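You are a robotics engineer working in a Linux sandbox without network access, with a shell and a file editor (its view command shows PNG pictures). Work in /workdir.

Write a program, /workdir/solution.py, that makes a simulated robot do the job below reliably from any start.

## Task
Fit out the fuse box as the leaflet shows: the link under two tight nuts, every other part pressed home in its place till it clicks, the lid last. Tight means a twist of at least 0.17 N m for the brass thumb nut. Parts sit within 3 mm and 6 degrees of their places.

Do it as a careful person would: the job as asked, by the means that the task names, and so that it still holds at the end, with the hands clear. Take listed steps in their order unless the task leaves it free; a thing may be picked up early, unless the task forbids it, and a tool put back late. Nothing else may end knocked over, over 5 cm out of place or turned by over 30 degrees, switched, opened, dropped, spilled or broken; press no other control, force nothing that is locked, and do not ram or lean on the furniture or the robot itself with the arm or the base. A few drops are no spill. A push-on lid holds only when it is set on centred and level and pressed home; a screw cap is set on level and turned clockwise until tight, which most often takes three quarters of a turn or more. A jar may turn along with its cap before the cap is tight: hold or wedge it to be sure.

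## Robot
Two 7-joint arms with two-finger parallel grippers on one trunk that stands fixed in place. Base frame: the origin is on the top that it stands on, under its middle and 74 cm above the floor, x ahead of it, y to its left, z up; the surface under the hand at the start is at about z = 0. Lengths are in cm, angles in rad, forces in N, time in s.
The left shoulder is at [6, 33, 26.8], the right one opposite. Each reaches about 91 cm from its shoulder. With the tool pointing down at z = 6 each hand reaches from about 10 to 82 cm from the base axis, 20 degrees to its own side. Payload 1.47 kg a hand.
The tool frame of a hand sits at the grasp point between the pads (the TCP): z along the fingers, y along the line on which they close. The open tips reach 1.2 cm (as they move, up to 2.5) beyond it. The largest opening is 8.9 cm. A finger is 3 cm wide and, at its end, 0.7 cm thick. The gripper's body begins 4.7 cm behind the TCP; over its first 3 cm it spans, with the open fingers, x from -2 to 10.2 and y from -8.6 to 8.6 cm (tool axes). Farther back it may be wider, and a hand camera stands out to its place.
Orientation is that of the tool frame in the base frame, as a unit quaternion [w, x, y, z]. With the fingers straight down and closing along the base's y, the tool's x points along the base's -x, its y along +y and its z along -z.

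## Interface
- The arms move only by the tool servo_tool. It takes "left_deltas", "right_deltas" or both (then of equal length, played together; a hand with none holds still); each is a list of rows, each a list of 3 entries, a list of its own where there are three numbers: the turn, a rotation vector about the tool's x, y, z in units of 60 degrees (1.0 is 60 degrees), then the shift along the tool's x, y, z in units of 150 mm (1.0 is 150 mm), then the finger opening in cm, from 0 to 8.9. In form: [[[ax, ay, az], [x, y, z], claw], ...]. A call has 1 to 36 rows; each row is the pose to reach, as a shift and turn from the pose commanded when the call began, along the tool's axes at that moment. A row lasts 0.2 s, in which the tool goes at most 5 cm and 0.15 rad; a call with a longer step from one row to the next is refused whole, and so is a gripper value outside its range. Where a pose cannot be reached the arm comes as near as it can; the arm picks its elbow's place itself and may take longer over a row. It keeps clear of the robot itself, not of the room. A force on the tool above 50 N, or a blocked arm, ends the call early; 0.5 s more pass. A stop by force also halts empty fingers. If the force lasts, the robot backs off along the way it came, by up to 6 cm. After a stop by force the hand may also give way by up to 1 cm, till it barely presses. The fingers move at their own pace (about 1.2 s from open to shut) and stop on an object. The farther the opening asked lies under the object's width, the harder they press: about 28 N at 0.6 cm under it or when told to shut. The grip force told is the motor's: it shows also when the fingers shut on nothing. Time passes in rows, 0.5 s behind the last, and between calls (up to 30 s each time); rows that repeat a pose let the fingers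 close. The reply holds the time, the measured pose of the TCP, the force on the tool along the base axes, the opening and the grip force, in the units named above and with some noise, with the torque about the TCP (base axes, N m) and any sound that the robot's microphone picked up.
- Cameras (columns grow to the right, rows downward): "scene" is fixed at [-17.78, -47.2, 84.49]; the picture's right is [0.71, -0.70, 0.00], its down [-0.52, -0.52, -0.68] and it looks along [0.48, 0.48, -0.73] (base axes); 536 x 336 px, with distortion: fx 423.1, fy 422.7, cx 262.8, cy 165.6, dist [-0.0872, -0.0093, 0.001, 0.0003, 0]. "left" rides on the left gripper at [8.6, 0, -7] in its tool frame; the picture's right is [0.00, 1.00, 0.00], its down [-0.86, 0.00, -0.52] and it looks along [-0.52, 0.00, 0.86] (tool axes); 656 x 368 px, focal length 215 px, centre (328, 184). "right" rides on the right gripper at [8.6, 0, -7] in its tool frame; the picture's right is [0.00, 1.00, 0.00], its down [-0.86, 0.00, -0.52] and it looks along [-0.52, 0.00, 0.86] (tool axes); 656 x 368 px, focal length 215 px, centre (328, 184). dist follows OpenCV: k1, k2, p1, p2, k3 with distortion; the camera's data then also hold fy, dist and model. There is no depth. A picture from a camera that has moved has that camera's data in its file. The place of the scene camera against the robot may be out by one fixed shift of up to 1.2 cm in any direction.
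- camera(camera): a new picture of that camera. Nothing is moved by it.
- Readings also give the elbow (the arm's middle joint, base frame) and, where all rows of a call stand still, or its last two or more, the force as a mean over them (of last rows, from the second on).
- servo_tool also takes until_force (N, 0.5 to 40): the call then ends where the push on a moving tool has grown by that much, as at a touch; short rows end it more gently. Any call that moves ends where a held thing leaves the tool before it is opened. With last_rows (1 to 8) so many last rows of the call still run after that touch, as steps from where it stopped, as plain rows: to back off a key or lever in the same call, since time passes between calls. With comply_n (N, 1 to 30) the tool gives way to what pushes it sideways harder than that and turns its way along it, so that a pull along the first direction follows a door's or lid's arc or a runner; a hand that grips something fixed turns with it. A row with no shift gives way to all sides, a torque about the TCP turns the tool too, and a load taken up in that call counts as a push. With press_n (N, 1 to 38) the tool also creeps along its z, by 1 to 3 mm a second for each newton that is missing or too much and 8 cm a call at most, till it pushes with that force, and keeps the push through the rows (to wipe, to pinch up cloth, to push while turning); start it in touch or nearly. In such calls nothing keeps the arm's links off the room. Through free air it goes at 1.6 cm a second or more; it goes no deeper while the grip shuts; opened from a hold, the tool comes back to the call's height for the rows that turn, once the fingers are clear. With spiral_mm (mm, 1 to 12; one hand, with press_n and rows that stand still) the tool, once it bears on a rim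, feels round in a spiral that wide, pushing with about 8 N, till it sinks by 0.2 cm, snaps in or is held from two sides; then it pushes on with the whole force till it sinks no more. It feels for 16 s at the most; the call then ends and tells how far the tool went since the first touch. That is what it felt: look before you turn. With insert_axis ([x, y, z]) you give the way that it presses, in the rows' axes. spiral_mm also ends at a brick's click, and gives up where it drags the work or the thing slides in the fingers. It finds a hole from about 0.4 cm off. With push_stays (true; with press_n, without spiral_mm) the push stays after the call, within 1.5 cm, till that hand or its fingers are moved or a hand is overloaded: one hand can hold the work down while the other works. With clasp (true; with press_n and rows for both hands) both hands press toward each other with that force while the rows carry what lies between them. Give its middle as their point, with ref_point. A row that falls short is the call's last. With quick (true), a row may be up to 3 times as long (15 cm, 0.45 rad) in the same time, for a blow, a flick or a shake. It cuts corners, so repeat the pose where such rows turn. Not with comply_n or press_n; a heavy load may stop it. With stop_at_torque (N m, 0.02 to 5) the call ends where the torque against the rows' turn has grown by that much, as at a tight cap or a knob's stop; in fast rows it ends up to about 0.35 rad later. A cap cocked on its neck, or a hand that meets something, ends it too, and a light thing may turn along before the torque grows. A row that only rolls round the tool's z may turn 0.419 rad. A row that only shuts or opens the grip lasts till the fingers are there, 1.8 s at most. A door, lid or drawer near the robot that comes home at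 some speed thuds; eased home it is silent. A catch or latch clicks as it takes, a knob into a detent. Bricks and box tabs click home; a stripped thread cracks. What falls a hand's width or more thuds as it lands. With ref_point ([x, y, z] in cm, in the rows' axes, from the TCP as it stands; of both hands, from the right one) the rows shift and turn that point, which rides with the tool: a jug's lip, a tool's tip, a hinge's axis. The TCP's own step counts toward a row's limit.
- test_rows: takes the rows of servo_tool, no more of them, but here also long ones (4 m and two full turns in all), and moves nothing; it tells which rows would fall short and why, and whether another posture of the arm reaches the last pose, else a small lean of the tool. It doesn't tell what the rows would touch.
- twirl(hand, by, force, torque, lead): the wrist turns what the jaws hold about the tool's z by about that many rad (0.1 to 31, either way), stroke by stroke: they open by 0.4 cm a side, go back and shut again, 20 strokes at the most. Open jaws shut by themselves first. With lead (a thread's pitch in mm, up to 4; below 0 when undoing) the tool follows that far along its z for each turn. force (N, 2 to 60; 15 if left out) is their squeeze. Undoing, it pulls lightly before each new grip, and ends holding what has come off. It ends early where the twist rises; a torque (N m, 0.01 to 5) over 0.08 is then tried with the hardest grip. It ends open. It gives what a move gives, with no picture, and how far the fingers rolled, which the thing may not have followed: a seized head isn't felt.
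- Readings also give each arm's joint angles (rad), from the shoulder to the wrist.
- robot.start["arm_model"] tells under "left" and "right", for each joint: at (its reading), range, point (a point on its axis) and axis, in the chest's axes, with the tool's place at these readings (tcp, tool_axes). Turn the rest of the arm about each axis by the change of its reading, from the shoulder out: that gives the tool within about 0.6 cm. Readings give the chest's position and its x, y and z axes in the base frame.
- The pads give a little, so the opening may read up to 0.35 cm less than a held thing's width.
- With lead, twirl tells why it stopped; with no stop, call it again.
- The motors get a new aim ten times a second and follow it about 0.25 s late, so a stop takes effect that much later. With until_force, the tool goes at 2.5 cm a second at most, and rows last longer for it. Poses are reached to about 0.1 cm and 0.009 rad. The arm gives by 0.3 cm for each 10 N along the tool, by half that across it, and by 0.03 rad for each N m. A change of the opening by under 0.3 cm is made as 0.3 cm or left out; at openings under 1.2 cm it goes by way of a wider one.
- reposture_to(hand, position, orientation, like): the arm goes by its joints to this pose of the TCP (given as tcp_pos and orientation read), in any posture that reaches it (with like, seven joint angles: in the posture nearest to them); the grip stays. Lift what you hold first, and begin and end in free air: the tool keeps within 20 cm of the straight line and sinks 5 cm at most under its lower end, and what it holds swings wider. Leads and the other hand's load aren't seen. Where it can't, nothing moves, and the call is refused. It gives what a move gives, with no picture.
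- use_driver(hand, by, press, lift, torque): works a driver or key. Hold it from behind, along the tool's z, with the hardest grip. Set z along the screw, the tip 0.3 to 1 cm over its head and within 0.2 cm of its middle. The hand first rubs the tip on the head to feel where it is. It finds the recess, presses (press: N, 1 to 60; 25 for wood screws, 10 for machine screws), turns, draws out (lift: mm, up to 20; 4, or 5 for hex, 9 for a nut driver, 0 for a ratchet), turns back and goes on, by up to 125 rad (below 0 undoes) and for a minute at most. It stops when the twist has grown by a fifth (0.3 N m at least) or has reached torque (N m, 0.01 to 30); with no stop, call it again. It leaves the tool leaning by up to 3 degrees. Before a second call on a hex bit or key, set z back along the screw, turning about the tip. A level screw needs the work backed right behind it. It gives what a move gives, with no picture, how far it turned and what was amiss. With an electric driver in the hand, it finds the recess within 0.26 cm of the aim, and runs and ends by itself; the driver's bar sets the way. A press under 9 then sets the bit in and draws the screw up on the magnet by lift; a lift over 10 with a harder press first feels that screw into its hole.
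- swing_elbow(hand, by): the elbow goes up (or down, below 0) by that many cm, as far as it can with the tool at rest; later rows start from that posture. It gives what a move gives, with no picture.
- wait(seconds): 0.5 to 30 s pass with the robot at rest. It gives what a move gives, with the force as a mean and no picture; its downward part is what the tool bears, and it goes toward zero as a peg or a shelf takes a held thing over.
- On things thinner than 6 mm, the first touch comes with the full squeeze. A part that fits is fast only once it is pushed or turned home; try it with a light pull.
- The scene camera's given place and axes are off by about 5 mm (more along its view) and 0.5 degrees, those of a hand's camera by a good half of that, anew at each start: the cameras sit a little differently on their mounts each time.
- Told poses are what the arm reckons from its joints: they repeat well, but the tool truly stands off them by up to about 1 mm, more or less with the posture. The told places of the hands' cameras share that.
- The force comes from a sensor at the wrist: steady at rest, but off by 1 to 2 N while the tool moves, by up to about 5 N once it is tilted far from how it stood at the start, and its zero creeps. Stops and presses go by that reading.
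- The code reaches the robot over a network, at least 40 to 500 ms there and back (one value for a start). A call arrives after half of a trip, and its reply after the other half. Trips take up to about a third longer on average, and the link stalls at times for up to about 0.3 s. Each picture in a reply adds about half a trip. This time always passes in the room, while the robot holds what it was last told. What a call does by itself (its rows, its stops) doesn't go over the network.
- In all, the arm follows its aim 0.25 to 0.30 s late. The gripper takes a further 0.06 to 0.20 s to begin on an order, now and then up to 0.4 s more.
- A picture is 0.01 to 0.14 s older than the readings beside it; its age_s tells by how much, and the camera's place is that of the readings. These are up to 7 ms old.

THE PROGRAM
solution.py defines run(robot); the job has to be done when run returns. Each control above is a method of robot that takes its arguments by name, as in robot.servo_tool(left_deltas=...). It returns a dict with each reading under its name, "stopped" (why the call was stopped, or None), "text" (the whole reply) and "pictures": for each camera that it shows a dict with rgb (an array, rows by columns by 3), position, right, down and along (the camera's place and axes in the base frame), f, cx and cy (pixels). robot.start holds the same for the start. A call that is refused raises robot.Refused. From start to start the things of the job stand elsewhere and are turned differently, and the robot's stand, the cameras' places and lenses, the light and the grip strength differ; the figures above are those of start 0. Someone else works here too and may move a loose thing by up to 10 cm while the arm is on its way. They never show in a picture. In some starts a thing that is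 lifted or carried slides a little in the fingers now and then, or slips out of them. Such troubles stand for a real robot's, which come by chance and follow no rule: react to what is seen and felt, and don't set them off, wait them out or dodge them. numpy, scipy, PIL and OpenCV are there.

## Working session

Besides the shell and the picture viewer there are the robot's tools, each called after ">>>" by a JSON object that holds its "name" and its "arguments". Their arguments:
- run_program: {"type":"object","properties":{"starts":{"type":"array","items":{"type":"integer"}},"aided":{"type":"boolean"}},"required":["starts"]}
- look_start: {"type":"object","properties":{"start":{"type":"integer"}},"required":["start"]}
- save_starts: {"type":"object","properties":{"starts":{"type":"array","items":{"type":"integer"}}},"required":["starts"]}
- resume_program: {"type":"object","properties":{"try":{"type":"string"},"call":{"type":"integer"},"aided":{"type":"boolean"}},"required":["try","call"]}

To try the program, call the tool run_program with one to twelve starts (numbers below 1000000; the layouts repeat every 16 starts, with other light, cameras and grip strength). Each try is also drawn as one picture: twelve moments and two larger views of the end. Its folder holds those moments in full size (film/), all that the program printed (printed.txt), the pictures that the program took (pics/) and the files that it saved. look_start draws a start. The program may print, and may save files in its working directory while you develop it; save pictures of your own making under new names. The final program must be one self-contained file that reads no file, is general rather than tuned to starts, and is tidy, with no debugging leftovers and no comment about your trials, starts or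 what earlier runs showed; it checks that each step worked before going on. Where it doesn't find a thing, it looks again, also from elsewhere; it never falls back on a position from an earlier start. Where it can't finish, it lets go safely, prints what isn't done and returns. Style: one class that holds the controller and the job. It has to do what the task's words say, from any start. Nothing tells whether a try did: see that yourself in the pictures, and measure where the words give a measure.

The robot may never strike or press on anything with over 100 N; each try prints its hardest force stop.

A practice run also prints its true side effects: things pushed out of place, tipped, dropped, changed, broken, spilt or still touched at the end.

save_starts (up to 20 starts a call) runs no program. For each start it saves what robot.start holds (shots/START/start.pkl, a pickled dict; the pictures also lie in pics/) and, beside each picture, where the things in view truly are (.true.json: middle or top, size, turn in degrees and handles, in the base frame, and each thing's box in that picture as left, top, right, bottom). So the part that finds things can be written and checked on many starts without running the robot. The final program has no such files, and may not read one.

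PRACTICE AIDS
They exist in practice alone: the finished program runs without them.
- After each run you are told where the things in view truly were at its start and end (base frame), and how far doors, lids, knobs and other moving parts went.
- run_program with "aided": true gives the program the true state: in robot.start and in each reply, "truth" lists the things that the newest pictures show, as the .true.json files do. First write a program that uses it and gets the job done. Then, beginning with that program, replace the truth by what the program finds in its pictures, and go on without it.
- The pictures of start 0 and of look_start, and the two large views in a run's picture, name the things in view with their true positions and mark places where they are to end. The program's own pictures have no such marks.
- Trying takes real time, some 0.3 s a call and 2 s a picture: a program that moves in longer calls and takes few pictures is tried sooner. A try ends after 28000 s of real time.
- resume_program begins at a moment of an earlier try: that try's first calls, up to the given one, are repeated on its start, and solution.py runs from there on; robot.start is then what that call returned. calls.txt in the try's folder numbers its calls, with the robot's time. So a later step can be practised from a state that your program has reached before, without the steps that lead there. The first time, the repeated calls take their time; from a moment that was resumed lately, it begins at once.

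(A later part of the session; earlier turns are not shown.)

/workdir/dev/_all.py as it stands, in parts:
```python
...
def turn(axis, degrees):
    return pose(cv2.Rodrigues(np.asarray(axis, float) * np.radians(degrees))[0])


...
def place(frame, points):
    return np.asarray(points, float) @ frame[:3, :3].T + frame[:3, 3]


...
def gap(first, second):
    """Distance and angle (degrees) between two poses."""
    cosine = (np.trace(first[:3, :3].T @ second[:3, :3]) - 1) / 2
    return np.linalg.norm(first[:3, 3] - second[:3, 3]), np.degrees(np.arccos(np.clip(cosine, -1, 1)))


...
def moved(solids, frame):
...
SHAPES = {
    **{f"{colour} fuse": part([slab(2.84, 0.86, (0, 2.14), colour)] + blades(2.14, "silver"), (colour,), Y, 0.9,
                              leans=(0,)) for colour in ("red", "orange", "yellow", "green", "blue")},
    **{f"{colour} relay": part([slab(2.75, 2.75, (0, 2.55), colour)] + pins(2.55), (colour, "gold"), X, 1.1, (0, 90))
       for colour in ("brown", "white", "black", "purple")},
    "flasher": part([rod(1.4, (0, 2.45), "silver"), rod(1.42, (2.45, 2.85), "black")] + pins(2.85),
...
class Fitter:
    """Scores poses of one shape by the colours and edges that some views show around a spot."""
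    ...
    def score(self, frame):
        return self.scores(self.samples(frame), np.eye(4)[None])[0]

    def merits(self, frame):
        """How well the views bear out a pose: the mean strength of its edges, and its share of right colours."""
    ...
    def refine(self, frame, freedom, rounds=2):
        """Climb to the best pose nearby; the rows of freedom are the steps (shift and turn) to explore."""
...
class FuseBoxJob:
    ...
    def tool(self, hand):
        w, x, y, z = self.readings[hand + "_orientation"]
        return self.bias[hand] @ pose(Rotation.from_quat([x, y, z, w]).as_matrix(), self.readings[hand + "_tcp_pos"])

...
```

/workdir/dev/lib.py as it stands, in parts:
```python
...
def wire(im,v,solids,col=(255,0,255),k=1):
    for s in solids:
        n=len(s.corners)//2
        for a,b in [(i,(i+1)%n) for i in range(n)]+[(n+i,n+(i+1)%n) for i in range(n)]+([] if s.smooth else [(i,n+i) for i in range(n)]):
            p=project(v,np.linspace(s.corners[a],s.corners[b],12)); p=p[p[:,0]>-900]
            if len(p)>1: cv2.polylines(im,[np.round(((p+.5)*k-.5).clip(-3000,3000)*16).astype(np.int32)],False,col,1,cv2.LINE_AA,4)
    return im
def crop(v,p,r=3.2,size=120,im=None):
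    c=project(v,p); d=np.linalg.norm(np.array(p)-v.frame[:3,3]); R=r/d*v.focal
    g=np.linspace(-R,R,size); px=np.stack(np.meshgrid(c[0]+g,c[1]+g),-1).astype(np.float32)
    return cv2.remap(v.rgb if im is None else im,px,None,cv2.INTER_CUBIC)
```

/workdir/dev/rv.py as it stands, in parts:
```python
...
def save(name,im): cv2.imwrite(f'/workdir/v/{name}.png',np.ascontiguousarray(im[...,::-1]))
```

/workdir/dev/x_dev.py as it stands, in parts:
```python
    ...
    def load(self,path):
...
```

```bash
cd /workdir && cat > /tmp/q2.py <<'E'
import glob,re,numpy as np,collections
rows=[]
for f in sorted(glob.glob('runs/0[3-9]*_start*/log.txt')):
    if int(f[5:8])<38: continue
    L=open(f).read().split('\n')
    for i,l in enumerate(L):
        m=re.match(r"\[(\d+) t\d+\] held (.*?) (-?[\d.]+) (-?[\d.]+) \[(.*?)\] \[(.*?)\] \[(.*?)\] \('err', \[(.*?)\], (\d+)\)",l)
        if not m: continue
        me=np.array(m[5].split(),float); sh=np.array(m[6].split(),float); ro=np.array(m[7].split(),float); err=np.array(m[8].split(','),float)
        nxt=next((x for x in L[i+1:] if 'REFUSED' not in x),'')
        use='set' if ' lower ' in nxt else 'pass' if ' closed ' in nxt else '?'
        out=next((x.split('] ',1)[1][:50] for x in L[i+1:] if 'SETBACK' in x or ' pressed ' in x and 'True' in x or ' review ' in x),'')
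        rows.append((f[5:-8],int(m[1]),m[2],use,me.prod(),np.linalg.norm(sh),np.linalg.norm(ro),np.linalg.norm(err),int(m[9]),out))
print(len(rows))
by=collections.defaultdict(list)
for r in rows: by[(r[2].split()[-1] if r[2] not in('white relay',) else r[2],r[3])].append(r[4])
for k,v in sorted(by.items()): print(k,len(v),np.percentile(v,[0,2,10,50]).round(3))
for r in rows:
    if r[2] not in('lid','link') and (r[7]>0.35 or r[3]=='set' and r[8]>8 or r[4]<0.1): print(*[f'{x:.2f}' if isinstance(x,float) else x for x in r])
E
./py /tmp/q2.py | cut -c1-170 | head -120
```

```text
1105
('flasher', 'pass') 32 [0.152 0.154 0.173 0.214]
('flasher', 'set') 33 [0.087 0.088 0.099 0.124]
('fuse', '?') 1 [0.232 0.232 0.232 0.232]
('fuse', 'pass') 331 [0.209 0.238 0.261 0.314]
('fuse', 'set') 330 [0.126 0.161 0.187 0.232]
('lid', 'set') 31 [0.077 0.077 0.081 0.099]
('link', 'set') 34 [0.115 0.116 0.133 0.159]
('puller', 'pass') 8 [0.056 0.056 0.057 0.073]
('puller', 'set') 38 [0.035 0.045 0.056 0.099]
('relay', 'pass') 103 [0.115 0.194 0.219 0.255]
('relay', 'set') 97 [0.066 0.138 0.163 0.209]
('white relay', 'pass') 34 [0.121 0.14  0.157 0.186]
('white relay', 'set') 33 [0.099 0.112 0.131 0.18 ]
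038_start80 834 puller set 0.05 0.09 0.05 4.16 0 pressed -0.12 True
038_start80 1049 red fuse pass 0.38 0.13 1.49 11.02 0 pressed -0.01 True
038_start80 1062 red fuse set 0.24 0.06 0.47 3.79 1 pressed -0.01 True
038_start80 1109 blue fuse pass 0.38 0.16 1.39 10.91 0 pressed -0.02 True
038_start80 1122 blue fuse set 0.26 0.15 0.17 4.55 0 pressed -0.02 True
038_start81 604 red fuse pass 0.37 0.15 1.80 6.40 0 pressed -0.12 True
038_start81 616 red fuse set 0.30 0.12 0.12 5.35 0 pressed -0.12 True
038_start84 342 white relay set 0.10 0.27 0.85 0.12 1 pressed 0.09 True
038_start84 387 flasher set 0.09 0.43 2.87 0.10 1 pressed -0.06 True
038_start84 667 blue fuse set 0.15 0.11 0.60 3.78 1 pressed -0.03 True
038_start84 764 puller set 0.09 0.08 0.62 4.18 1 pressed -0.09 True
038_start84 1233 red fuse pass 0.25 0.07 1.54 14.73 1 pressed -0.11 True
038_start84 1248 red fuse set 0.19 0.10 3.01 3.87 1 pressed -0.11 True
038_start89 819 puller set 0.06 0.06 2.05 4.08 0 pressed -0.03 True
038_start89 1435 blue fuse pass 0.30 0.17 1.50 10.24 90 pressed 0.01 True
038_start89 1449 blue fuse set 0.19 0.09 0.34 4.60 0 pressed 0.01 True
038_start91 842 puller set 0.12 0.09 0.44 4.14 0 pressed 0.01 True
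038_start91 1124 red fuse pass 0.29 0.14 2.65 11.38 0 pressed -0.06 True
038_start91 1138 red fuse set 0.22 0.07 0.55 3.83 0 pressed -0.06 True
038_start91 1166 blue fuse pass 0.34 0.18 2.60 11.15 0 pressed -0.06 True
038_start91 1179 blue fuse set 0.22 0.15 0.18 4.49 0 pressed -0.06 True
038_start92 828 puller set 0.11 0.08 2.08 4.08 1 pressed 0.02 True
038_start92 1056 red fuse set 0.25 0.14 0.63 3.76 1 pressed -0.09 True
038_start92 1084 blue fuse pass 0.34 0.02 1.62 11.42 0 pressed -0.06 True
038_start92 1096 blue fuse set 0.27 0.25 0.34 4.35 0 pressed -0.06 True
038_start94 546 red fuse pass 0.35 0.08 1.50 9.75 90 pressed -0.05 True
038_start94 562 red fuse set 0.34 0.12 0.61 5.44 0 pressed -0.05 True
038_start94 675 blue fuse pass 0.37 0.06 1.61 9.67 90 pressed -0.14 True
038_start94 690 blue fuse set 0.23 0.10 1.21 3.89 1 pressed -0.14 True
038_start94 762 puller set 0.10 0.06 1.36 4.08 0 pressed -0.09 True
043_start103 677 blue fuse pass 0.32 0.08 1.22 9.32 90 pressed -0.10 True
043_start103 692 blue fuse set 0.20 0.10 2.11 3.90 1 pressed -0.10 True
043_start103 762 puller set 0.09 0.17 5.09 4.28 1 pressed -0.16 True
043_start103 980 red fuse pass 0.35 0.05 1.31 19.77 0 pressed -0.09 True
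043_start103 995 red fuse set 0.21 0.14 1.72 3.98 1 pressed -0.09 True
043_start105 583 red fuse pass 0.32 0.10 1.71 8.97 90 pressed -0.05 True
043_start105 598 red fuse set 0.28 0.09 0.05 5.38 0 pressed -0.05 True
043_start105 819 puller set 0.06 0.05 3.47 4.12 0 pressed -0.02 True
043_start105 1161 blue fuse pass 0.31 0.19 2.70 10.63 0 pressed -0.06 True
043_start105 1175 blue fuse set 0.20 0.02 0.19 3.78 1 pressed -0.06 True
043_start98 439 flasher set 0.10 0.34 2.40 0.13 1 pressed -0.07 True
043_start98 561 red fuse pass 0.40 0.08 0.77 10.20 90 pressed -0.06 True
043_start98 576 red fuse set 0.37 0.10 0.55 5.26 0 pressed -0.06 True
043_start98 807 puller set 0.13 0.12 3.01 4.16 1 pressed -0.16 True
043_start98 1053 blue fuse pass 0.37 0.05 1.14 12.55 0 pressed -0.06 True
043_start98 1069 blue fuse set 0.21 0.08 0.88 3.77 1 pressed -0.06 True
044_start100 445 black relay set 0.19 0.49 4.58 0.38 1 pressed -0.45 True
044_start100 693 blue fuse set 0.20 0.08 0.35 3.84 1 pressed -0.07 True
044_start100 788 puller set 0.12 0.07 2.01 4.13 1 pressed -0.08 True
044_start100 1048 red fuse pass 0.35 0.08 1.98 14.70 0 pressed -0.11 True
044_start100 1063 red fuse set 0.26 0.16 1.03 3.92 0 pressed -0.11 True
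044_start101 298 brown relay pass 0.25 0.38 0.28 0.36 52 pressed -0.11 True
044_start101 543 red fuse pass 0.38 0.14 1.40 9.57 72 SETBACK the red fuse doesn't go into its place
044_start101 557 red fuse set 0.25 0.51 0.19 0.48 1 SETBACK the red fuse doesn't go into its place
044_start101 571 red fuse set 0.25 0.07 0.09 0.40 1 pressed 0.09 True
044_start101 682 green fuse set 0.14 0.46 1.15 0.40 1 pressed 0.01 True
044_start101 718 blue fuse pass 0.34 0.11 1.22 11.07 0 pressed 0.14 True
044_start101 733 blue fuse set 0.16 0.51 0.24 4.17 1 pressed 0.14 True
044_start101 805 puller set 0.05 0.17 3.28 4.06 0 pressed -0.10 True
044_start101 960 yellow fuse pass 0.33 0.16 2.15 0.36 52 pressed -0.21 True
044_start102 742 blue fuse pass 0.35 0.11 2.73 17.77 99 pressed -0.16 True
044_start102 755 blue fuse set 0.22 0.07 0.09 3.90 0 pressed -0.16 True
044_start102 830 puller set 0.09 0.17 1.10 4.16 0 pressed -0.05 True
044_start104 426 white relay pass 0.12 0.32 1.73 0.36 52 pressed -0.09 True
044_start104 753 blue fuse set 0.18 0.05 0.44 3.96 0 pressed -0.08 True
044_start104 867 puller pass 0.13 0.04 1.49 8.30 0 pressed -0.06 True
044_start104 880 puller set 0.10 0.07 1.97 4.12 1 pressed -0.06 True
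044_start104 1197 red fuse set 0.25 0.08 0.93 3.90 0 pressed -0.02 True
044_start109 512 red fuse pass 0.27 0.10 1.71 9.17 90 pressed 0.04 True
044_start109 527 red fuse set 0.25 0.04 1.27 5.19 2 pressed 0.04 True
044_start109 746 puller set 0.09 0.19 1.44 4.15 0 pressed -0.11 True
044_start109 1000 blue fuse pass 0.26 0.23 2.94 10.48 0 pressed -0.09 True
044_start109 1013 blue fuse set 0.20 0.19 0.51 4.04 0 pressed -0.09 True
044_start111 627 yellow fuse pass 0.27 0.12 3.61 0.37 52 pressed -0.15 True
044_start111 804 puller set 0.10 0.14 0.32 4.21 0 pressed -0.04 True
044_start111 924 orange fuse pass 0.28 0.27 3.59 0.39 52 pressed -0.12 True
044_start111 981 yellow fuse pass 0.26 0.34 2.60 0.39 53 pressed -0.18 True
044_start111 1024 red fuse pass 0.34 0.22 2.59 11.34 0 pressed -0.06 True
044_start111 1036 red fuse set 0.23 0.26 3.23 4.05 1 pressed -0.06 True
044_start111 1090 blue fuse pass 0.26 0.08 0.84 7.97 0 pressed -0.10 True
044_start111 1106 blue fuse set 0.26 0.29 2.06 4.43 0 pressed -0.10 True
044_start99 837 red fuse pass 0.38 0.09 0.59 9.01 90 pressed -0.19 True
044_start99 850 red fuse set 0.35 0.06 0.33 5.32 0 pressed -0.19 True
044_start99 1074 puller set 0.11 0.07 3.81 4.07 1 pressed -0.19 True
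044_start99 1339 blue fuse pass 0.36 0.09 0.87 11.36 0 pressed -0.17 True
044_start99 1351 blue fuse set 0.31 0.05 0.43 3.87 1 pressed -0.17 True
050_start118 463 flasher set 0.09 0.36 0.86 0.15 0 pressed -0.29 True
050_start118 630 red fuse set 0.27 0.10 1.52 5.42 1 pressed -0.06 True
050_start118 768 blue fuse pass 0.28 0.18 2.98 17.68 99 pressed -0.06 True
050_start118 781 blue fuse set 0.17 0.08 0.35 3.84 1 pressed -0.06 True
050_start118 854 puller set 0.08 0.11 0.94 4.17 0 pressed -0.08 True
050_start119 712 blue fuse pass 0.38 0.10 0.94 9.37 90 pressed -0.09 True
050_start119 726 blue fuse set 0.24 0.16 0.19 3.73 2 pressed -0.09 True
050_start119 795 puller set 0.12 0.17 5.55 4.35 1 pressed 0.01 True
050_start119 1023 red fuse set 0.23 0.15 0.20 3.77 2 pressed -0.14 True
050_start121 810 puller set 0.06 0.08 0.68 4.20 1 review green fuse green fuse 0.30 0.29 [31.46 -8.2
050_start121 1127 blue fuse set 0.28 0.02 0.73 3.91 1 pressed -0.03 True
050_start122 492 red fuse pass 0.32 0.13 2.59 12.55 0 pressed -0.13 True
050_start122 507 red fuse set 0.30 0.13 0.33 5.49 0 pressed -0.13 True
050_start122 728 puller set 0.11 0.13 1.80 4.19 0 pressed -0.02 True
050_start122 974 blue fuse pass 0.31 0.16 2.68 12.58 0 pressed -0.12 True
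050_start122 989 blue fuse set 0.19 0.15 1.70 3.92 0 pressed -0.12 True
050_start123 909 puller set 0.10 0.04 2.84 4.11 0 pressed -0.10 True
050_start123 1193 red fuse pass 0.33 0.11 2.22 11.19 0 pressed -0.12 True
050_start123 1206 red fuse set 0.19 0.08 1.02 3.94 0 pressed -0.12 True
050_start123 1253 blue fuse pass 0.31 0.11 2.20 11.20 0 pressed -0.08 True
```

```bash
cd /workdir && sed -n '/def hand_over/,/let_go(giver/p' src/g_work.py; cat >> /tmp/q2.py <<'E'
print('----')
for use in('pass','set'):
    a=np.array([(r[5],r[6]) for r in rows if r[3]==use]); print(use,np.percentile(a,[50,90,99],axis=0).round(2).tolist())
for r in rows:
    if r[5]>0.6 or r[6]>8: print('>',*[f'{x:.2f}' if isinstance(x,float) else x for x in r])
E
./py /tmp/q2.py | sed -n '/^----/,$p' | cut -c1-170
```

```text
    def hand_over(self, giver):
        taker, held = OTHER[giver], self.held[giver]
        self.park(taker)
        frame, grip = self.meeting(giver)
        self.travel(giver, frame @ inverse(held.pose))
        self.grip(taker, hold_width(held.shape) + 1.3)
        self.travel(taker, frame @ grip @ shift(z=-9))
        self.measure_held(giver, self.picture(taker))
        if gap(frame, self.tool(giver) @ held.pose)[1] > 20:
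            raise Setback(f"the {held.kind} sits turned in the {giver} hand")
        frame = self.tool(giver) @ held.pose
        self.move(taker, frame @ grip @ shift(z=-2.5), 2.0)
        self.move(taker, frame @ grip, 0.5, until_force=6)
        self.take(taker, Thing(held.kind, frame), grip, hold_width(held.shape), "set")
        self.let_go(giver, 1.2, 6)
----
pass [[0.14, 1.76], [0.28, 3.13], [0.55, 7.82]]
set [[0.13, 0.94], [0.29, 3.01], [0.5, 5.55]]
> 043_start98 423 flasher pass 0.23 0.32 10.25 0.15 59 pressed -0.07 True
> 044_start111 499 black relay set 0.15 0.39 11.87 0.11 3 review purple relay purple relay 0.29 0.28 [49.83 
> 050_start119 824 green fuse pass 0.35 0.74 9.10 0.06 58 pressed -0.39 True
> 050_start123 499 black relay pass 0.21 0.42 8.98 0.24 71 pressed -0.14 True
> 050_start123 515 black relay set 0.14 0.35 10.46 0.23 6 pressed -0.14 True
> 056_start97 95 puller pass 0.06 1.59 0.60 1.69 72 pressed 0.14 True
> 059_start148 492 purple relay pass 0.12 1.73 16.48 0.83 91 SETBACK the purple relay didn't click home
> 059_start148 505 purple relay set 0.07 0.46 9.97 0.52 36 SETBACK the purple relay didn't click home
> 059_start149 637 yellow fuse pass 0.27 0.79 7.89 0.10 57 pressed 0.10 True
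> 059_start149 1037 orange fuse ? 0.23 0.90 3.35 0.87 51 SETBACK the left hand has met something
> 059_start154 404 black relay pass 0.24 0.75 9.65 0.19 78 pressed -0.19 True
> 059_start171 326 brown relay set 0.26 0.61 4.18 0.04 3 pressed -0.05 True
```

```bash
cd /workdir && ./mk >/dev/null; awk -F'[][ ]' '$2>=1020 && $2<=1075' runs/059_start149/log.txt | cut -c1-180; cat > dev/p10.py <<'E'
from rv import *
ims=[]
for run,n,use in [('059_start148',492,'pass'),('059_start148',505,'set'),('059_start149',1037,'pass'),('056_start97',95,'pass')]:
    hand,(kind,P),vs,known,tool=pickle.load(open(f'runs/{run}/held_{n:04d}.pkl','rb'))
    vs=[fat(v) for v in vs]
    for v in vs: v.open[:]=1
    sh=SHAPES[kind]; frame=tool@P; print(run,n,kind)
    row=[]
    for it in range(3):
        fitter=Fitter(sh,vs,known,place(frame,sh.middle))
        along,across,down=tool[:3,:3].T
        freedom=np.array([np.r_[w,0,0,0] for w in(0.2*along,0.04*across,0.2*down)]+[np.r_[0,0,0,0.07*across]])
        found=max((fitter.refine(frame,freedom*s,3) for s in(0.5,1,2,2)),key=first)[1]
        if use=='pass': found=max((fitter.refine(found@turn(Z,r),freedom*.4) for r in sh.rolls),key=first)[1]
        print('  ',round(fitter.score(found),1),np.round(fitter.merits(found),2),(place(found,sh.middle)-place(frame,sh.middle))@tool[:3,:3],round(gap(found,frame)[1],1))
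        frame=found
        if it in(0,2):
            for v in vs: row.append(crop(v,place(tool@P,sh.middle),4.5,240,wire(v.rgb.copy(),v,moved(sh.solids,found))))
    ims.append(np.hstack(row))
save('q2',np.vstack(ims))
E
./py dev/p10.py
```

```text
[1025 t2136] review orange fuse orange fuse 0.25 0.19 [16.88 -7.94  1.42] [-1.  0. -0.]
[1025 t2136] grasp orange fuse right pass 1.50 2.06 [17.73 -8.15  2.6 ] [ 0.  0. -1.]
[1029 t2144] closed 0.92 [0.4 0.  0. ] 26.80
[1037 t2155] held orange fuse 47.17 34.79 [0.25 0.93] [ 0.83  0.   -0.36] [-0.   -3.35  0.  ] ('err', [0.59, -0.06, -0.64], 51)
[1039 t2159] SETBACK the left hand has met something
[1051 t2176] held orange fuse 40.94 40.84 [0.23 0.92] [-0.35  0.01  0.31] [0.   1.36 0.  ] ('err', [0.27, -0.02, -0.3], 52)
[1054 t2181] closed 0.92 [0.8 5.2 4.1] 27.00
[1065 t2198] held orange fuse 46.03 26.32 [0.31 0.82] [0.14 0.07 0.05] [ 0.   -2.19 -0.  ] ('err', [-0.01, 0.03, 0.07], 1)
[1066 t2200] lower 6 1.80 [-0.7  1.3  1. ] None None
[1067 t2202] lower 5 0.81 [-1.   2.5  4.6] None None
[1068 t2204] press 14 {} [30.17  9.47  8.02] [-2.6  3.7 13.2] None
[1068 t2204] gate 0.39
[1069 t2206] press 28 {} [30.21  9.47  7.5 ] [-1.2  2.4 26.8] snap
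[1070 t2208] press 1 {'comply_n': 1} [30.17  9.57  7.51] [ 1.6 -0.8  0.1] None
[1070 t2208] pressed -0.12 True
059_start148 492 purple relay
   62.8 [0.16 0.72] [-0.494 -0.051  1.664] 16.5
   62.8 [0.16 0.72] [ 0.006 -0.    -0.004] 0.1
   62.9 [0.16 0.72] [-0.004 -0.001  0.002] 0.0
059_start148 505 purple relay
   18.0 [0.09 0.73] [-0.463  0.021 -0.03 ] 10.0
   18.4 [0.09 0.73] [-0.196  0.058 -0.08 ] 16.2
   19.7 [0.08 0.75] [ 0.413 -0.064 -0.348] 6.7
059_start149 1037 orange fuse
   47.2 [0.25 0.93] [ 0.826  0.004 -0.358] 3.4
   47.2 [0.25 0.93] [-0.003 -0.     0.003] 0.0
   47.2 [0.25 0.93] [ 0.001  0.    -0.001] 0.0
056_start97 95 puller
   20.9 [0.18 0.31] [-1.332 -0.014  0.873] 0.6
   24.0 [0.19 0.38] [-0.676  0.054  0.477] 1.2
   24.0 [0.18 0.38] [-0.082 -0.002  0.058] 0.2
```

View /workdir/v/q2.png

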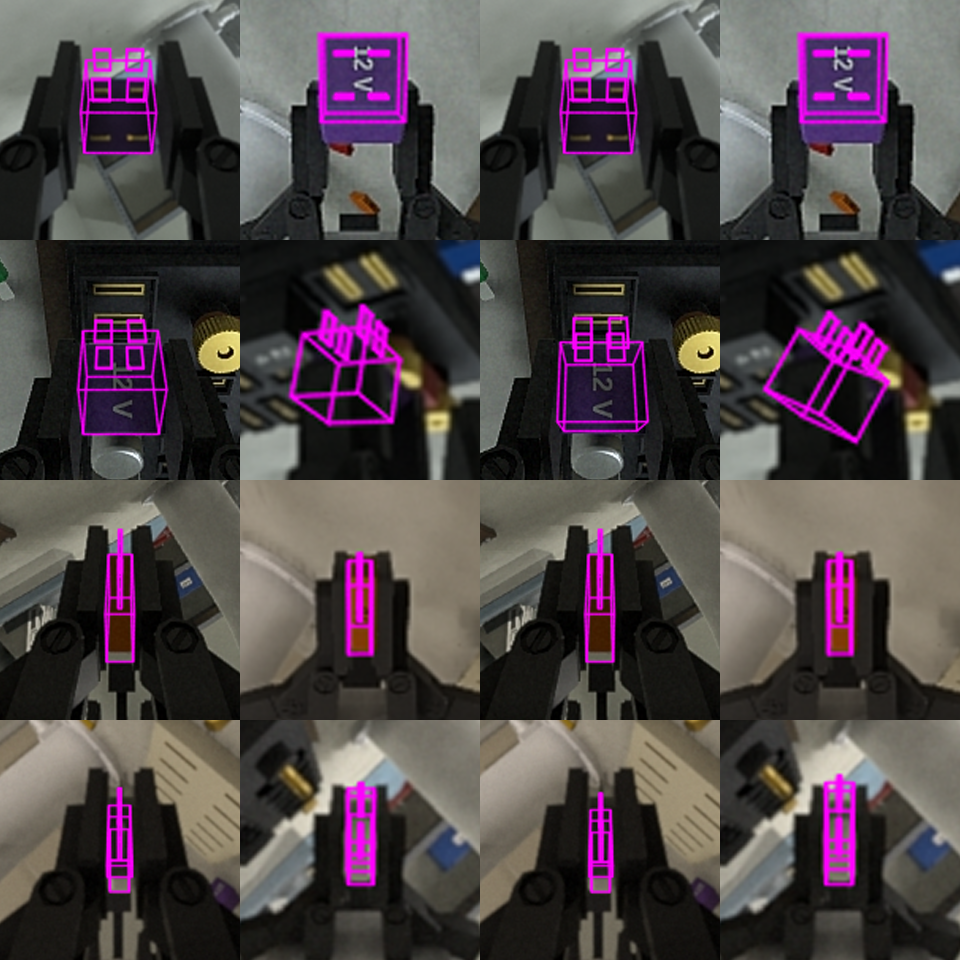

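```bash
cd /workdir && ./mkfinal && cp solution.py dev/final_060.py && awk 'length>120' solution.py | wc -l; grep -n "note\|dump\|__import__\|open(\|pickle\|truth" solution.py; python3 -m pyflakes solution.py 2>&1 | head
```

```text
2357 solution.py
0
1326:        """Use a control, note what was heard, and make sure that nothing held has been lost."""
python3.13: No module named pyflakes
```

>>> {"name": "run_program", "arguments": {"starts": [160,177,162,163,164,165,166,167]}}

```text
start 160: the program ran to its end; ended at 2720 s after 1138 calls; force stops 0; side effects: none; picture: runs/060_start160/film.png
truly, at the start (base frame, cm): copper link middle [18.3, 30.5, 0.8], turned -32.0 degrees; brass thumb nut middle [29.8, 21.4, 0.8], turned -161.0 degrees; brass thumb nut middle [26.3, 45.8, 0.8], turned -143.0 degrees; brown relay middle [36.9, -38.3, 1.4], turned -52.0 degrees; white relay middle [49.0, -8.0, 1.4], turned -95.0 degrees; round flasher middle [18.2, -20.5, 1.4], turned -172.0 degrees; black relay middle [53.7, -25.0, 1.4], turned -124.0 degrees; purple relay middle [51.0, 4.8, 1.4], turned -80.0 degrees; red fuse middle [37.5, -31.3, 0.5], turned 98.0 degrees; yellow fuse middle [15.6, -12.3, 0.5], turned -18.0 degrees; green fuse middle [20.5, -5.8, 0.5], turned -5.0 degrees; blue fuse middle [49.7, -15.7, 0.5], turned 91.0 degrees; orange fuse middle [17.8, 6.5, 0.5], turned -134.0 degrees; green fuse middle [44.9, 1.6, 1.0], turned 0.0 degrees; yellow fuse middle [13.6, -3.4, 0.5], turned -142.0 degrees; red fuse middle [62.9, -24.5, 0.5], turned -133.0 degrees
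truly, at the end (base frame, cm): copper link middle [32.8, -4.4, 5.4], turned -90.0 degrees; brass thumb nut middle [35.4, -4.4, 5.6], turned -154.0 degrees; brass thumb nut middle [30.4, -4.4, 5.6], turned -16.0 degrees; brown relay middle [39.7, 11.0, 4.4], turned 90.0 degrees; white relay middle [39.7, 7.0, 4.4], turned 90.0 degrees; round flasher middle [39.7, 3.0, 4.5], turned -91.0 degrees; black relay middle [39.8, -1.0, 4.4], turned 90.0 degrees; purple relay middle [39.8, -5.0, 4.4], turned -90.0 degrees; red fuse middle [30.5, 2.2, 4.1], turned 90.0 degrees; yellow fuse middle [35.3, 9.4, 4.1], turned 90.0 degrees; green fuse middle [35.3, 7.0, 4.1], turned -90.0 degrees; blue fuse middle [35.3, 4.6, 4.1], turned -90.0 degrees; orange fuse middle [35.3, 2.2, 4.1], turned 90.0 degrees; green fuse middle [30.5, 11.8, 4.1], turned 90.0 degrees; orange fuse middle [30.5, 9.4, 4.1], turned 90.0 degrees; yellow fuse middle [30.5, 4.6, 4.1], turned -90.0 degrees
Setback: the link isn't between the pads of the left hand.
The nut has stopped a stroke at a twist of 0.22 N m.
The nut has stopped a stroke at a twist of 0.22 N m.
All is fitted.

start 177: the program ran to its end; ended at 3595 s after 1255 calls; force stops 0; side effects: none; picture: runs/060_start177/film.png
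truly, at the start (base frame, cm): copper link middle [3.9, 19.7, 0.8], turned -163.0 degrees; brass thumb nut middle [19.7, 41.0, 0.8], turned 87.0 degrees; brown relay middle [32.5, -5.5, 2.0], turned -90.0 degrees; white relay middle [24.0, 21.8, 1.6], turned 70.0 degrees; round flasher middle [4.8, -17.6, 1.4], turned 14.0 degrees; black relay middle [37.8, 8.8, 1.4], turned -41.0 degrees; purple relay middle [30.3, -36.7, 1.4], turned -45.0 degrees; red fuse middle [2.6, -9.0, 0.5], turned 88.0 degrees; yellow fuse middle [6.4, -23.4, 0.5], turned 78.0 degrees; green fuse middle [28.4, -10.5, 0.5], turned -34.0 degrees; blue fuse middle [48.2, -34.1, 0.5], turned -98.0 degrees; orange fuse middle [13.9, -0.4, 0.5], turned 118.0 degrees; green fuse middle [19.2, -32.5, 0.5], turned 136.0 degrees; orange fuse middle [42.7, -24.5, 0.5], turned -71.0 degrees; yellow fuse middle [11.4, -9.4, 0.5], turned 131.0 degrees; red fuse middle [36.6, 2.5, 0.5], turned -152.0 degrees
truly, at the end (base frame, cm): copper link middle [22.9, 0.7, 5.4], turned 90.0 degrees; brass thumb nut middle [25.4, 0.6, 5.6], turned 95.0 degrees; brass thumb nut middle [20.4, 0.6, 5.6], turned 58.0 degrees; brown relay middle [29.7, 16.0, 4.4], turned 90.0 degrees; white relay middle [29.8, 12.0, 4.4], turned -90.0 degrees; round flasher middle [12.9, 25.5, 1.4], turned -139.0 degrees; black relay middle [29.8, 4.0, 4.4], turned -90.0 degrees; purple relay middle [29.8, 0.0, 4.4], turned 90.0 degrees; red fuse middle [2.6, -9.0, 0.5], turned 88.0 degrees; yellow fuse middle [6.4, -23.4, 0.5], turned 78.0 degrees; green fuse middle [28.4, -10.5, 0.5], turned -34.0 degrees; blue fuse middle [48.2, -34.1, 0.5], turned -98.0 degrees; orange fuse middle [13.9, -0.4, 0.5], turned 118.0 degrees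; green fuse middle [19.2, -32.5, 0.5], turned 136.0 degrees; orange fuse middle [42.7, -24.5, 0.5], turned -71.0 degrees; yellow fuse middle [11.4, -9.4, 0.5], turned 131.0 degrees
Setback: the nut has left the left hand.
The nut has stopped a stroke at a twist of 0.22 N m.
Setback: the nut has left the left hand.
The nut has stopped a stroke at a twist of 0.22 N m.
Setback: the flasher has left the left hand.
Setback: the flasher lies where it can't be got at.
Setback: the flasher lies where it can't be got at.
Setback: the flasher lies where it can't be got at.
Setback: the flasher lies where it can't be got at.
Setback: the flasher lies where it can't be got at.
Setback: the flasher lies where it can't be got at.
Setback: what looked like the flasher is the puller.
Setback: the flasher lies where it can't be got at.
Setback: the flasher isn't where it was seen.
Setback: the flasher lies where it can't be got at.
Setback: the flasher lies where it can't be got at.
Setback: the flasher lies where it can't be got at.
Setback: the flasher lies where it can't be got at.
Setback: the flasher lies where it can't be got at.
Setback: the flasher lies where it can't be got at.
Setback: the flasher lies where it can't be got at.
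Setback: the flasher isn't where it was seen.
Setback: the flasher lies where it can't be got at.
Setback: the flasher isn't where it was seen.
Not done: flasher, red fuse, yellow fuse, green fuse, blue fuse, orange fuse, puller, green fuse, orange fuse, yellow fuse, red fuse, blue fuse, lid.

start 162: the program ran to its end; ended at 2241 s after 1114 calls; force stops 0; side effects: none; picture: runs/060_start162/film.png
truly, at the start (base frame, cm): copper link middle [41.3, 33.7, 0.8], turned -180.0 degrees; brass thumb nut middle [29.8, 28.9, 0.8], turned 61.0 degrees; brass thumb nut middle [24.8, 56.4, 0.8], turned -26.0 degrees; brown relay middle [41.3, 1.0, 2.2], turned 103.0 degrees; white relay middle [40.1, 25.3, 2.2], turned 88.0 degrees; round flasher middle [36.9, -34.4, 1.4], turned -93.0 degrees; black relay middle [50.2, 0.2, 1.4], turned -65.0 degrees; purple relay middle [20.3, -8.9, 1.4], turned -140.0 degrees; red fuse middle [17.0, -20.7, 0.5], turned 34.0 degrees; yellow fuse middle [50.3, -7.9, 0.5], turned 89.0 degrees; green fuse middle [35.8, -25.5, 0.5], turned -140.0 degrees; orange fuse middle [47.9, -36.4, 0.5], turned -92.0 degrees; green fuse middle [48.6, 14.5, 0.5], turned -23.0 degrees; orange fuse middle [21.2, 4.6, 0.5], turned -56.0 degrees; yellow fuse middle [50.0, -13.4, 0.5], turned 74.0 degrees; red fuse middle [60.3, -26.0, 0.5], turned 143.0 degrees
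truly, at the end (base frame, cm): copper link middle [33.0, 5.7, 5.4], turned -90.0 degrees; brass thumb nut middle [30.4, 5.6, 5.6], turned 64.0 degrees; brass thumb nut middle [35.4, 5.6, 5.6], turned 54.0 degrees; brown relay middle [39.8, 21.0, 4.4], turned -90.0 degrees; white relay middle [39.8, 17.0, 4.4], turned -90.0 degrees; round flasher middle [39.7, 13.0, 4.5], turned 90.0 degrees; black relay middle [39.8, 9.0, 4.4], turned -90.0 degrees; purple relay middle [39.8, 5.0, 4.4], turned 90.0 degrees; red fuse middle [30.4, 12.2, 4.1], turned -90.0 degrees; yellow fuse middle [30.5, 14.6, 4.1], turned -90.0 degrees; green fuse middle [35.3, 17.0, 4.1], turned -90.0 degrees; blue fuse middle [30.5, 9.8, 4.1], turned 90.0 degrees; orange fuse middle [35.3, 12.2, 4.1], turned -90.0 degrees; green fuse middle [30.4, 21.8, 4.1], turned -90.0 degrees; orange fuse middle [30.5, 19.4, 4.1], turned 90.0 degrees; yellow fuse middle [35.3, 19.4, 4.1], turned -90.0 degrees
The nut has stopped a stroke at a twist of 0.22 N m.
The nut has stopped a stroke at a twist of 0.22 N m.
Setback: the black relay isn't where it was seen.
All is fitted.

start 163: the program ran to its end; ended at 2316 s after 1136 calls; force stops 0; side effects: none; picture: runs/060_start163/film.png
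truly, at the start (base frame, cm): copper link middle [14.6, 21.2, 0.8], turned -102.0 degrees; brass thumb nut middle [32.6, 33.0, 0.8], turned 77.0 degrees; brass thumb nut middle [14.2, 29.7, 0.8], turned -92.0 degrees; brown relay middle [33.6, -1.7, 1.4], turned 65.0 degrees; white relay middle [48.6, 15.7, 1.4], turned -51.0 degrees; round flasher middle [53.3, -24.3, 1.4], turned -72.0 degrees; black relay middle [22.8, -13.9, 1.4], turned 65.0 degrees; purple relay middle [57.3, -14.4, 1.4], turned -102.0 degrees; red fuse middle [38.8, -17.7, 0.5], turned -20.0 degrees; yellow fuse middle [29.2, -29.5, 0.5], turned -60.0 degrees; green fuse middle [8.5, -10.8, 0.5], turned 94.0 degrees; blue fuse middle [18.6, 3.8, 0.5], turned 114.0 degrees; orange fuse middle [38.2, -27.9, 0.5], turned -82.0 degrees; green fuse middle [25.3, 6.7, 1.0], turned 180.0 degrees; orange fuse middle [10.9, 4.8, 0.5], turned -7.0 degrees; yellow fuse middle [21.6, 25.5, 0.5], turned -76.0 degrees
truly, at the end (base frame, cm): copper link middle [32.8, 5.7, 5.4], turned -90.0 degrees; brass thumb nut middle [35.4, 5.6, 5.6], turned -76.0 degrees; brass thumb nut middle [30.4, 5.6, 5.6], turned -145.0 degrees; brown relay middle [39.8, 21.0, 4.4], turned -90.0 degrees; white relay middle [39.8, 17.0, 4.4], turned -90.0 degrees; round flasher middle [39.7, 13.0, 4.5], turned 91.0 degrees; black relay middle [39.8, 9.0, 4.4], turned 90.0 degrees; purple relay middle [39.8, 5.0, 4.4], turned 90.0 degrees; red fuse middle [30.5, 12.2, 4.1], turned -90.0 degrees; yellow fuse middle [35.3, 19.4, 4.1], turned 90.0 degrees; green fuse middle [35.3, 17.0, 4.1], turned -90.0 degrees; blue fuse middle [35.3, 14.6, 4.1], turned -90.0 degrees; orange fuse middle [35.3, 12.2, 4.1], turned -90.0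 degrees; green fuse middle [30.5, 21.8, 4.1], turned -90.0 degrees; orange fuse middle [30.5, 19.4, 4.1], turned 90.0 degrees; yellow fuse middle [30.5, 14.6, 4.1], turned -90.0 degrees
The nut has stopped a stroke at a twist of 0.22 N m.
Setback: the left hand falls short of its place.
The nut has stopped a stroke at a twist of 0.22 N m.
Setback: the left hand can't grip the green fuse.
All is fitted.

start 164: the program ran to its end; ended at 2663 s after 1122 calls; force stops 0; side effects: none; picture: runs/060_start164/film.png
truly, at the start (base frame, cm): copper link middle [14.1, -0.7, 0.8], turned -172.0 degrees; brass thumb nut middle [45.7, -1.8, 0.8], turned -125.0 degrees; brass thumb nut middle [17.8, -17.7, 0.8], turned 28.0 degrees; brown relay middle [7.2, -47.8, 1.4], turned -2.0 degrees; white relay middle [39.0, -61.1, 1.4], turned 53.0 degrees; round flasher middle [58.8, -59.2, 1.4], turned -64.0 degrees; black relay middle [39.1, -41.4, 1.4], turned 167.0 degrees; purple relay middle [48.4, -13.7, 1.4], turned 21.0 degrees; red fuse middle [20.4, -58.2, 0.5], turned -171.0 degrees; yellow fuse middle [33.0, -64.8, 0.5], turned 122.0 degrees; green fuse middle [31.4, -54.0, 0.5], turned -35.0 degrees; blue fuse middle [35.6, -29.0, 1.3], turned -174.0 degrees; orange fuse middle [26.9, -31.2, 0.5], turned 177.0 degrees; green fuse middle [47.2, -24.7, 0.5], turned 114.0 degrees; orange fuse middle [16.1, -37.5, 0.5], turned -142.0 degrees; yellow fuse middle [51.8, -41.7, 0.5], turned -95.0 degrees
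truly, at the end (base frame, cm): copper link middle [32.9, -24.3, 5.4], turned -90.0 degrees; brass thumb nut middle [35.4, -24.4, 5.6], turned -134.0 degrees; brass thumb nut middle [30.4, -24.4, 5.6], turned 88.0 degrees; brown relay middle [39.8, -9.0, 4.4], turned 90.0 degrees; white relay middle [39.8, -13.0, 4.4], turned 90.0 degrees; round flasher middle [39.7, -17.0, 4.5], turned 91.0 degrees; black relay middle [39.8, -21.0, 4.4], turned 90.0 degrees; purple relay middle [39.8, -25.0, 4.4], turned 90.0 degrees; red fuse middle [35.3, -8.2, 4.1], turned -90.0 degrees; yellow fuse middle [30.5, -15.4, 4.1], turned -90.0 degrees; green fuse middle [30.5, -8.2, 4.1], turned 90.0 degrees; blue fuse middle [30.4, -20.2, 4.1], turned 90.0 degrees; orange fuse middle [35.3, -17.8, 4.1], turned 90.0 degrees; green fuse middle [35.3, -13.0, 4.1], turned -90.0 degrees; orange fuse middle [30.5, -10.6, 4.1], turned 90.0 degrees; yellow fuse middle [35.3, -10.6, 4.1], turned -90.0 degrees
The nut has stopped a stroke at a twist of 0.22 N m.
The nut has stopped a stroke at a twist of 0.22 N m.
All is fitted.

start 165: the program ran to its end; ended at 2276 s after 1119 calls; force stops 0; side effects: none; picture: runs/060_start165/film.png
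truly, at the start (base frame, cm): copper link middle [32.6, 27.4, 0.8], turned 87.0 degrees; brass thumb nut middle [39.0, 20.1, 0.8], turned -133.0 degrees; brown relay middle [19.8, -16.6, 1.4], turned 121.0 degrees; white relay middle [35.8, -39.4, 1.4], turned 94.0 degrees; round flasher middle [41.9, -42.3, 1.4], turned -19.0 degrees; black relay middle [42.5, -12.3, 1.4], turned -98.0 degrees; purple relay middle [48.2, -9.9, 1.4], turned 145.0 degrees; red fuse middle [23.2, -40.1, 0.5], turned -157.0 degrees; yellow fuse middle [34.0, 15.7, 1.2], turned 90.0 degrees; blue fuse middle [57.1, -31.7, 0.5], turned -120.0 degrees; orange fuse middle [23.3, 8.6, 0.5], turned 94.0 degrees; green fuse middle [28.8, -13.4, 0.5], turned 39.0 degrees; orange fuse middle [21.0, -33.1, 0.5], turned -56.0 degrees; yellow fuse middle [24.8, 1.3, 0.8], turned 180.0 degrees; red fuse middle [35.7, -10.1, 1.1], turned -90.0 degrees; blue fuse middle [14.8, -9.5, 0.5], turned -161.0 degrees
truly, at the end (base frame, cm): copper link middle [32.9, -4.5, 5.4], turned -90.0 degrees; brass thumb nut middle [30.4, -4.4, 5.6], turned -8.0 degrees; brass thumb nut middle [35.4, -4.4, 5.6], turned -4.0 degrees; brown relay middle [39.8, 11.0, 4.4], turned -90.0 degrees; white relay middle [39.8, 7.0, 4.4], turned 90.0 degrees; round flasher middle [39.7, 3.0, 4.5], turned 89.0 degrees; black relay middle [39.7, -1.0, 4.4], turned -90.0 degrees; purple relay middle [39.8, -5.0, 4.4], turned 90.0 degrees; red fuse middle [30.5, 2.2, 4.1], turned -90.0 degrees; yellow fuse middle [30.5, 4.6, 4.1], turned -90.0 degrees; blue fuse middle [30.5, -0.2, 4.1], turned -90.0 degrees; orange fuse middle [35.3, 2.2, 4.1], turned 90.0 degrees; green fuse middle [30.5, 11.8, 4.1], turned 90.0 degrees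; orange fuse middle [30.5, 9.4, 4.1], turned -90.0 degrees; yellow fuse middle [35.3, 9.4, 4.1], turned 90.0 degrees; blue fuse middle [35.3, 4.6, 4.1], turned -90.0 degrees
Setback: the link isn't where it was seen.
The nut has stopped a stroke at a twist of 0.22 N m.
The nut has stopped a stroke at a twist of 0.22 N m.
Setback: the right hand has met something.
All is fitted.

start 166: the program ran to its end; ended at 2559 s after 1127 calls; force stops 0; side effects: none; picture: runs/060_start166/film.png
truly, at the start (base frame, cm): brass thumb nut middle [31.6, -8.9, 0.8], turned 60.0 degrees; brass thumb nut middle [22.5, -3.8, 0.8], turned 157.0 degrees; brown relay middle [44.7, -32.9, 2.0], turned 0.0 degrees; white relay middle [20.6, -31.3, 1.4], turned 2.0 degrees; round flasher middle [16.1, -49.9, 1.4], turned -95.0 degrees; black relay middle [39.6, -50.1, 1.4], turned 77.0 degrees; purple relay middle [47.9, -23.1, 1.4], turned -180.0 degrees; red fuse middle [30.1, -40.5, 0.9], turned -90.0 degrees; yellow fuse middle [25.8, -16.4, 1.3], turned -180.0 degrees; green fuse middle [15.1, -43.1, 0.5], turned -80.0 degrees; blue fuse middle [20.2, -19.2, 0.5], turned 17.0 degrees; orange fuse middle [35.1, -39.4, 1.3], turned -90.0 degrees; green fuse middle [15.0, -28.2, 0.5], turned 51.0 degrees; orange fuse middle [52.0, -53.4, 0.5], turned 124.0 degrees; yellow fuse middle [40.0, -71.6, 0.5], turned -10.0 degrees; red fuse middle [19.0, -36.8, 0.5], turned 145.0 degrees
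truly, at the end (base frame, cm): copper link middle [32.9, -34.3, 5.4], turned 90.0 degrees; brass thumb nut middle [35.4, -34.4, 5.6], turned 78.0 degrees; brass thumb nut middle [30.4, -34.4, 5.6], turned -136.0 degrees; brown relay middle [39.8, -19.0, 4.4], turned 90.0 degrees; white relay middle [39.7, -23.0, 4.4], turned -90.0 degrees; round flasher middle [39.7, -27.0, 4.5], turned 91.0 degrees; black relay middle [39.7, -31.0, 4.4], turned -90.0 degrees; purple relay middle [39.8, -35.0, 4.4], turned 90.0 degrees; red fuse middle [30.5, -27.8, 4.1], turned -90.0 degrees; yellow fuse middle [30.5, -25.4, 4.1], turned -90.0 degrees; green fuse middle [35.3, -23.0, 4.1], turned -90.0 degrees; blue fuse middle [30.4, -30.2, 4.1], turned 90.0 degrees; orange fuse middle [30.5, -20.6, 4.1], turned 90.0 degrees; green fuse middle [30.5, -18.2, 4.1], turned 90.0 degrees; orange fuse middle [35.3, -27.8, 4.1], turned -90.0 degrees; yellow fuse middle [35.3, -20.6, 4.1], turned -90.0 degrees
The nut has stopped a stroke at a twist of 0.22 N m.
The nut has stopped a stroke at a twist of 0.22 N m.
All is fitted.

start 167: the program ran to its end; ended at 2219 s after 1081 calls; force stops 0; side effects: none; picture: runs/060_start167/film.png
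truly, at the start (base frame, cm): copper link middle [23.8, 11.5, 0.8], turned 169.0 degrees; brass thumb nut middle [14.1, 56.4, 0.8], turned -7.0 degrees; brass thumb nut middle [8.2, 47.3, 0.8], turned -143.0 degrees; brown relay middle [8.5, 3.3, 1.4], turned -27.0 degrees; white relay middle [48.8, 20.8, 1.4], turned 133.0 degrees; round flasher middle [54.0, -2.3, 1.4], turned 8.0 degrees; black relay middle [29.0, 9.3, 1.8], turned -92.0 degrees; purple relay middle [40.2, -12.5, 1.4], turned 93.0 degrees; red fuse middle [27.2, -18.0, 0.5], turned 169.0 degrees; green fuse middle [63.9, -11.8, 0.5], turned -52.0 degrees; blue fuse middle [35.7, 10.3, 1.3], turned -76.0 degrees; orange fuse middle [39.8, -21.3, 0.5], turned 40.0 degrees; green fuse middle [17.8, 1.8, 0.5], turned -81.0 degrees; orange fuse middle [14.3, 15.9, 0.5], turned -179.0 degrees; yellow fuse middle [38.3, -2.1, 0.5], turned -23.0 degrees; red fuse middle [31.2, 6.1, 0.5], turned 179.0 degrees
truly, at the end (base frame, cm): copper link middle [32.8, 15.5, 5.4], turned -90.0 degrees; brass thumb nut middle [35.4, 15.6, 5.6], turned -151.0 degrees; brass thumb nut middle [30.4, 15.6, 5.6], turned 79.0 degrees; brown relay middle [39.8, 31.0, 4.4], turned 90.0 degrees; white relay middle [39.8, 27.0, 4.4], turned -90.0 degrees; round flasher middle [39.7, 23.0, 4.5], turned 90.0 degrees; black relay middle [39.8, 19.0, 4.4], turned -90.0 degrees; purple relay middle [39.8, 15.0, 4.4], turned 90.0 degrees; red fuse middle [35.3, 31.8, 4.1], turned -90.0 degrees; yellow fuse middle [30.5, 24.6, 4.1], turned 90.0 degrees; green fuse middle [30.5, 31.8, 4.1], turned 90.0 degrees; blue fuse middle [30.5, 19.8, 4.1], turned 90.0 degrees; orange fuse middle [35.2, 22.2, 4.1], turned -90.0 degrees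; green fuse middle [35.3, 27.0, 4.1], turned -90.0 degrees; orange fuse middle [30.5, 29.4, 4.1], turned 90.0 degrees; yellow fuse middle [35.2, 29.4, 4.1], turned -90.0 degrees
The nut has stopped a stroke at a twist of 0.22 N m.
The nut has stopped a stroke at a twist of 0.22 N m.
Setback: the green fuse isn't where it was seen.
All is fitted.
```

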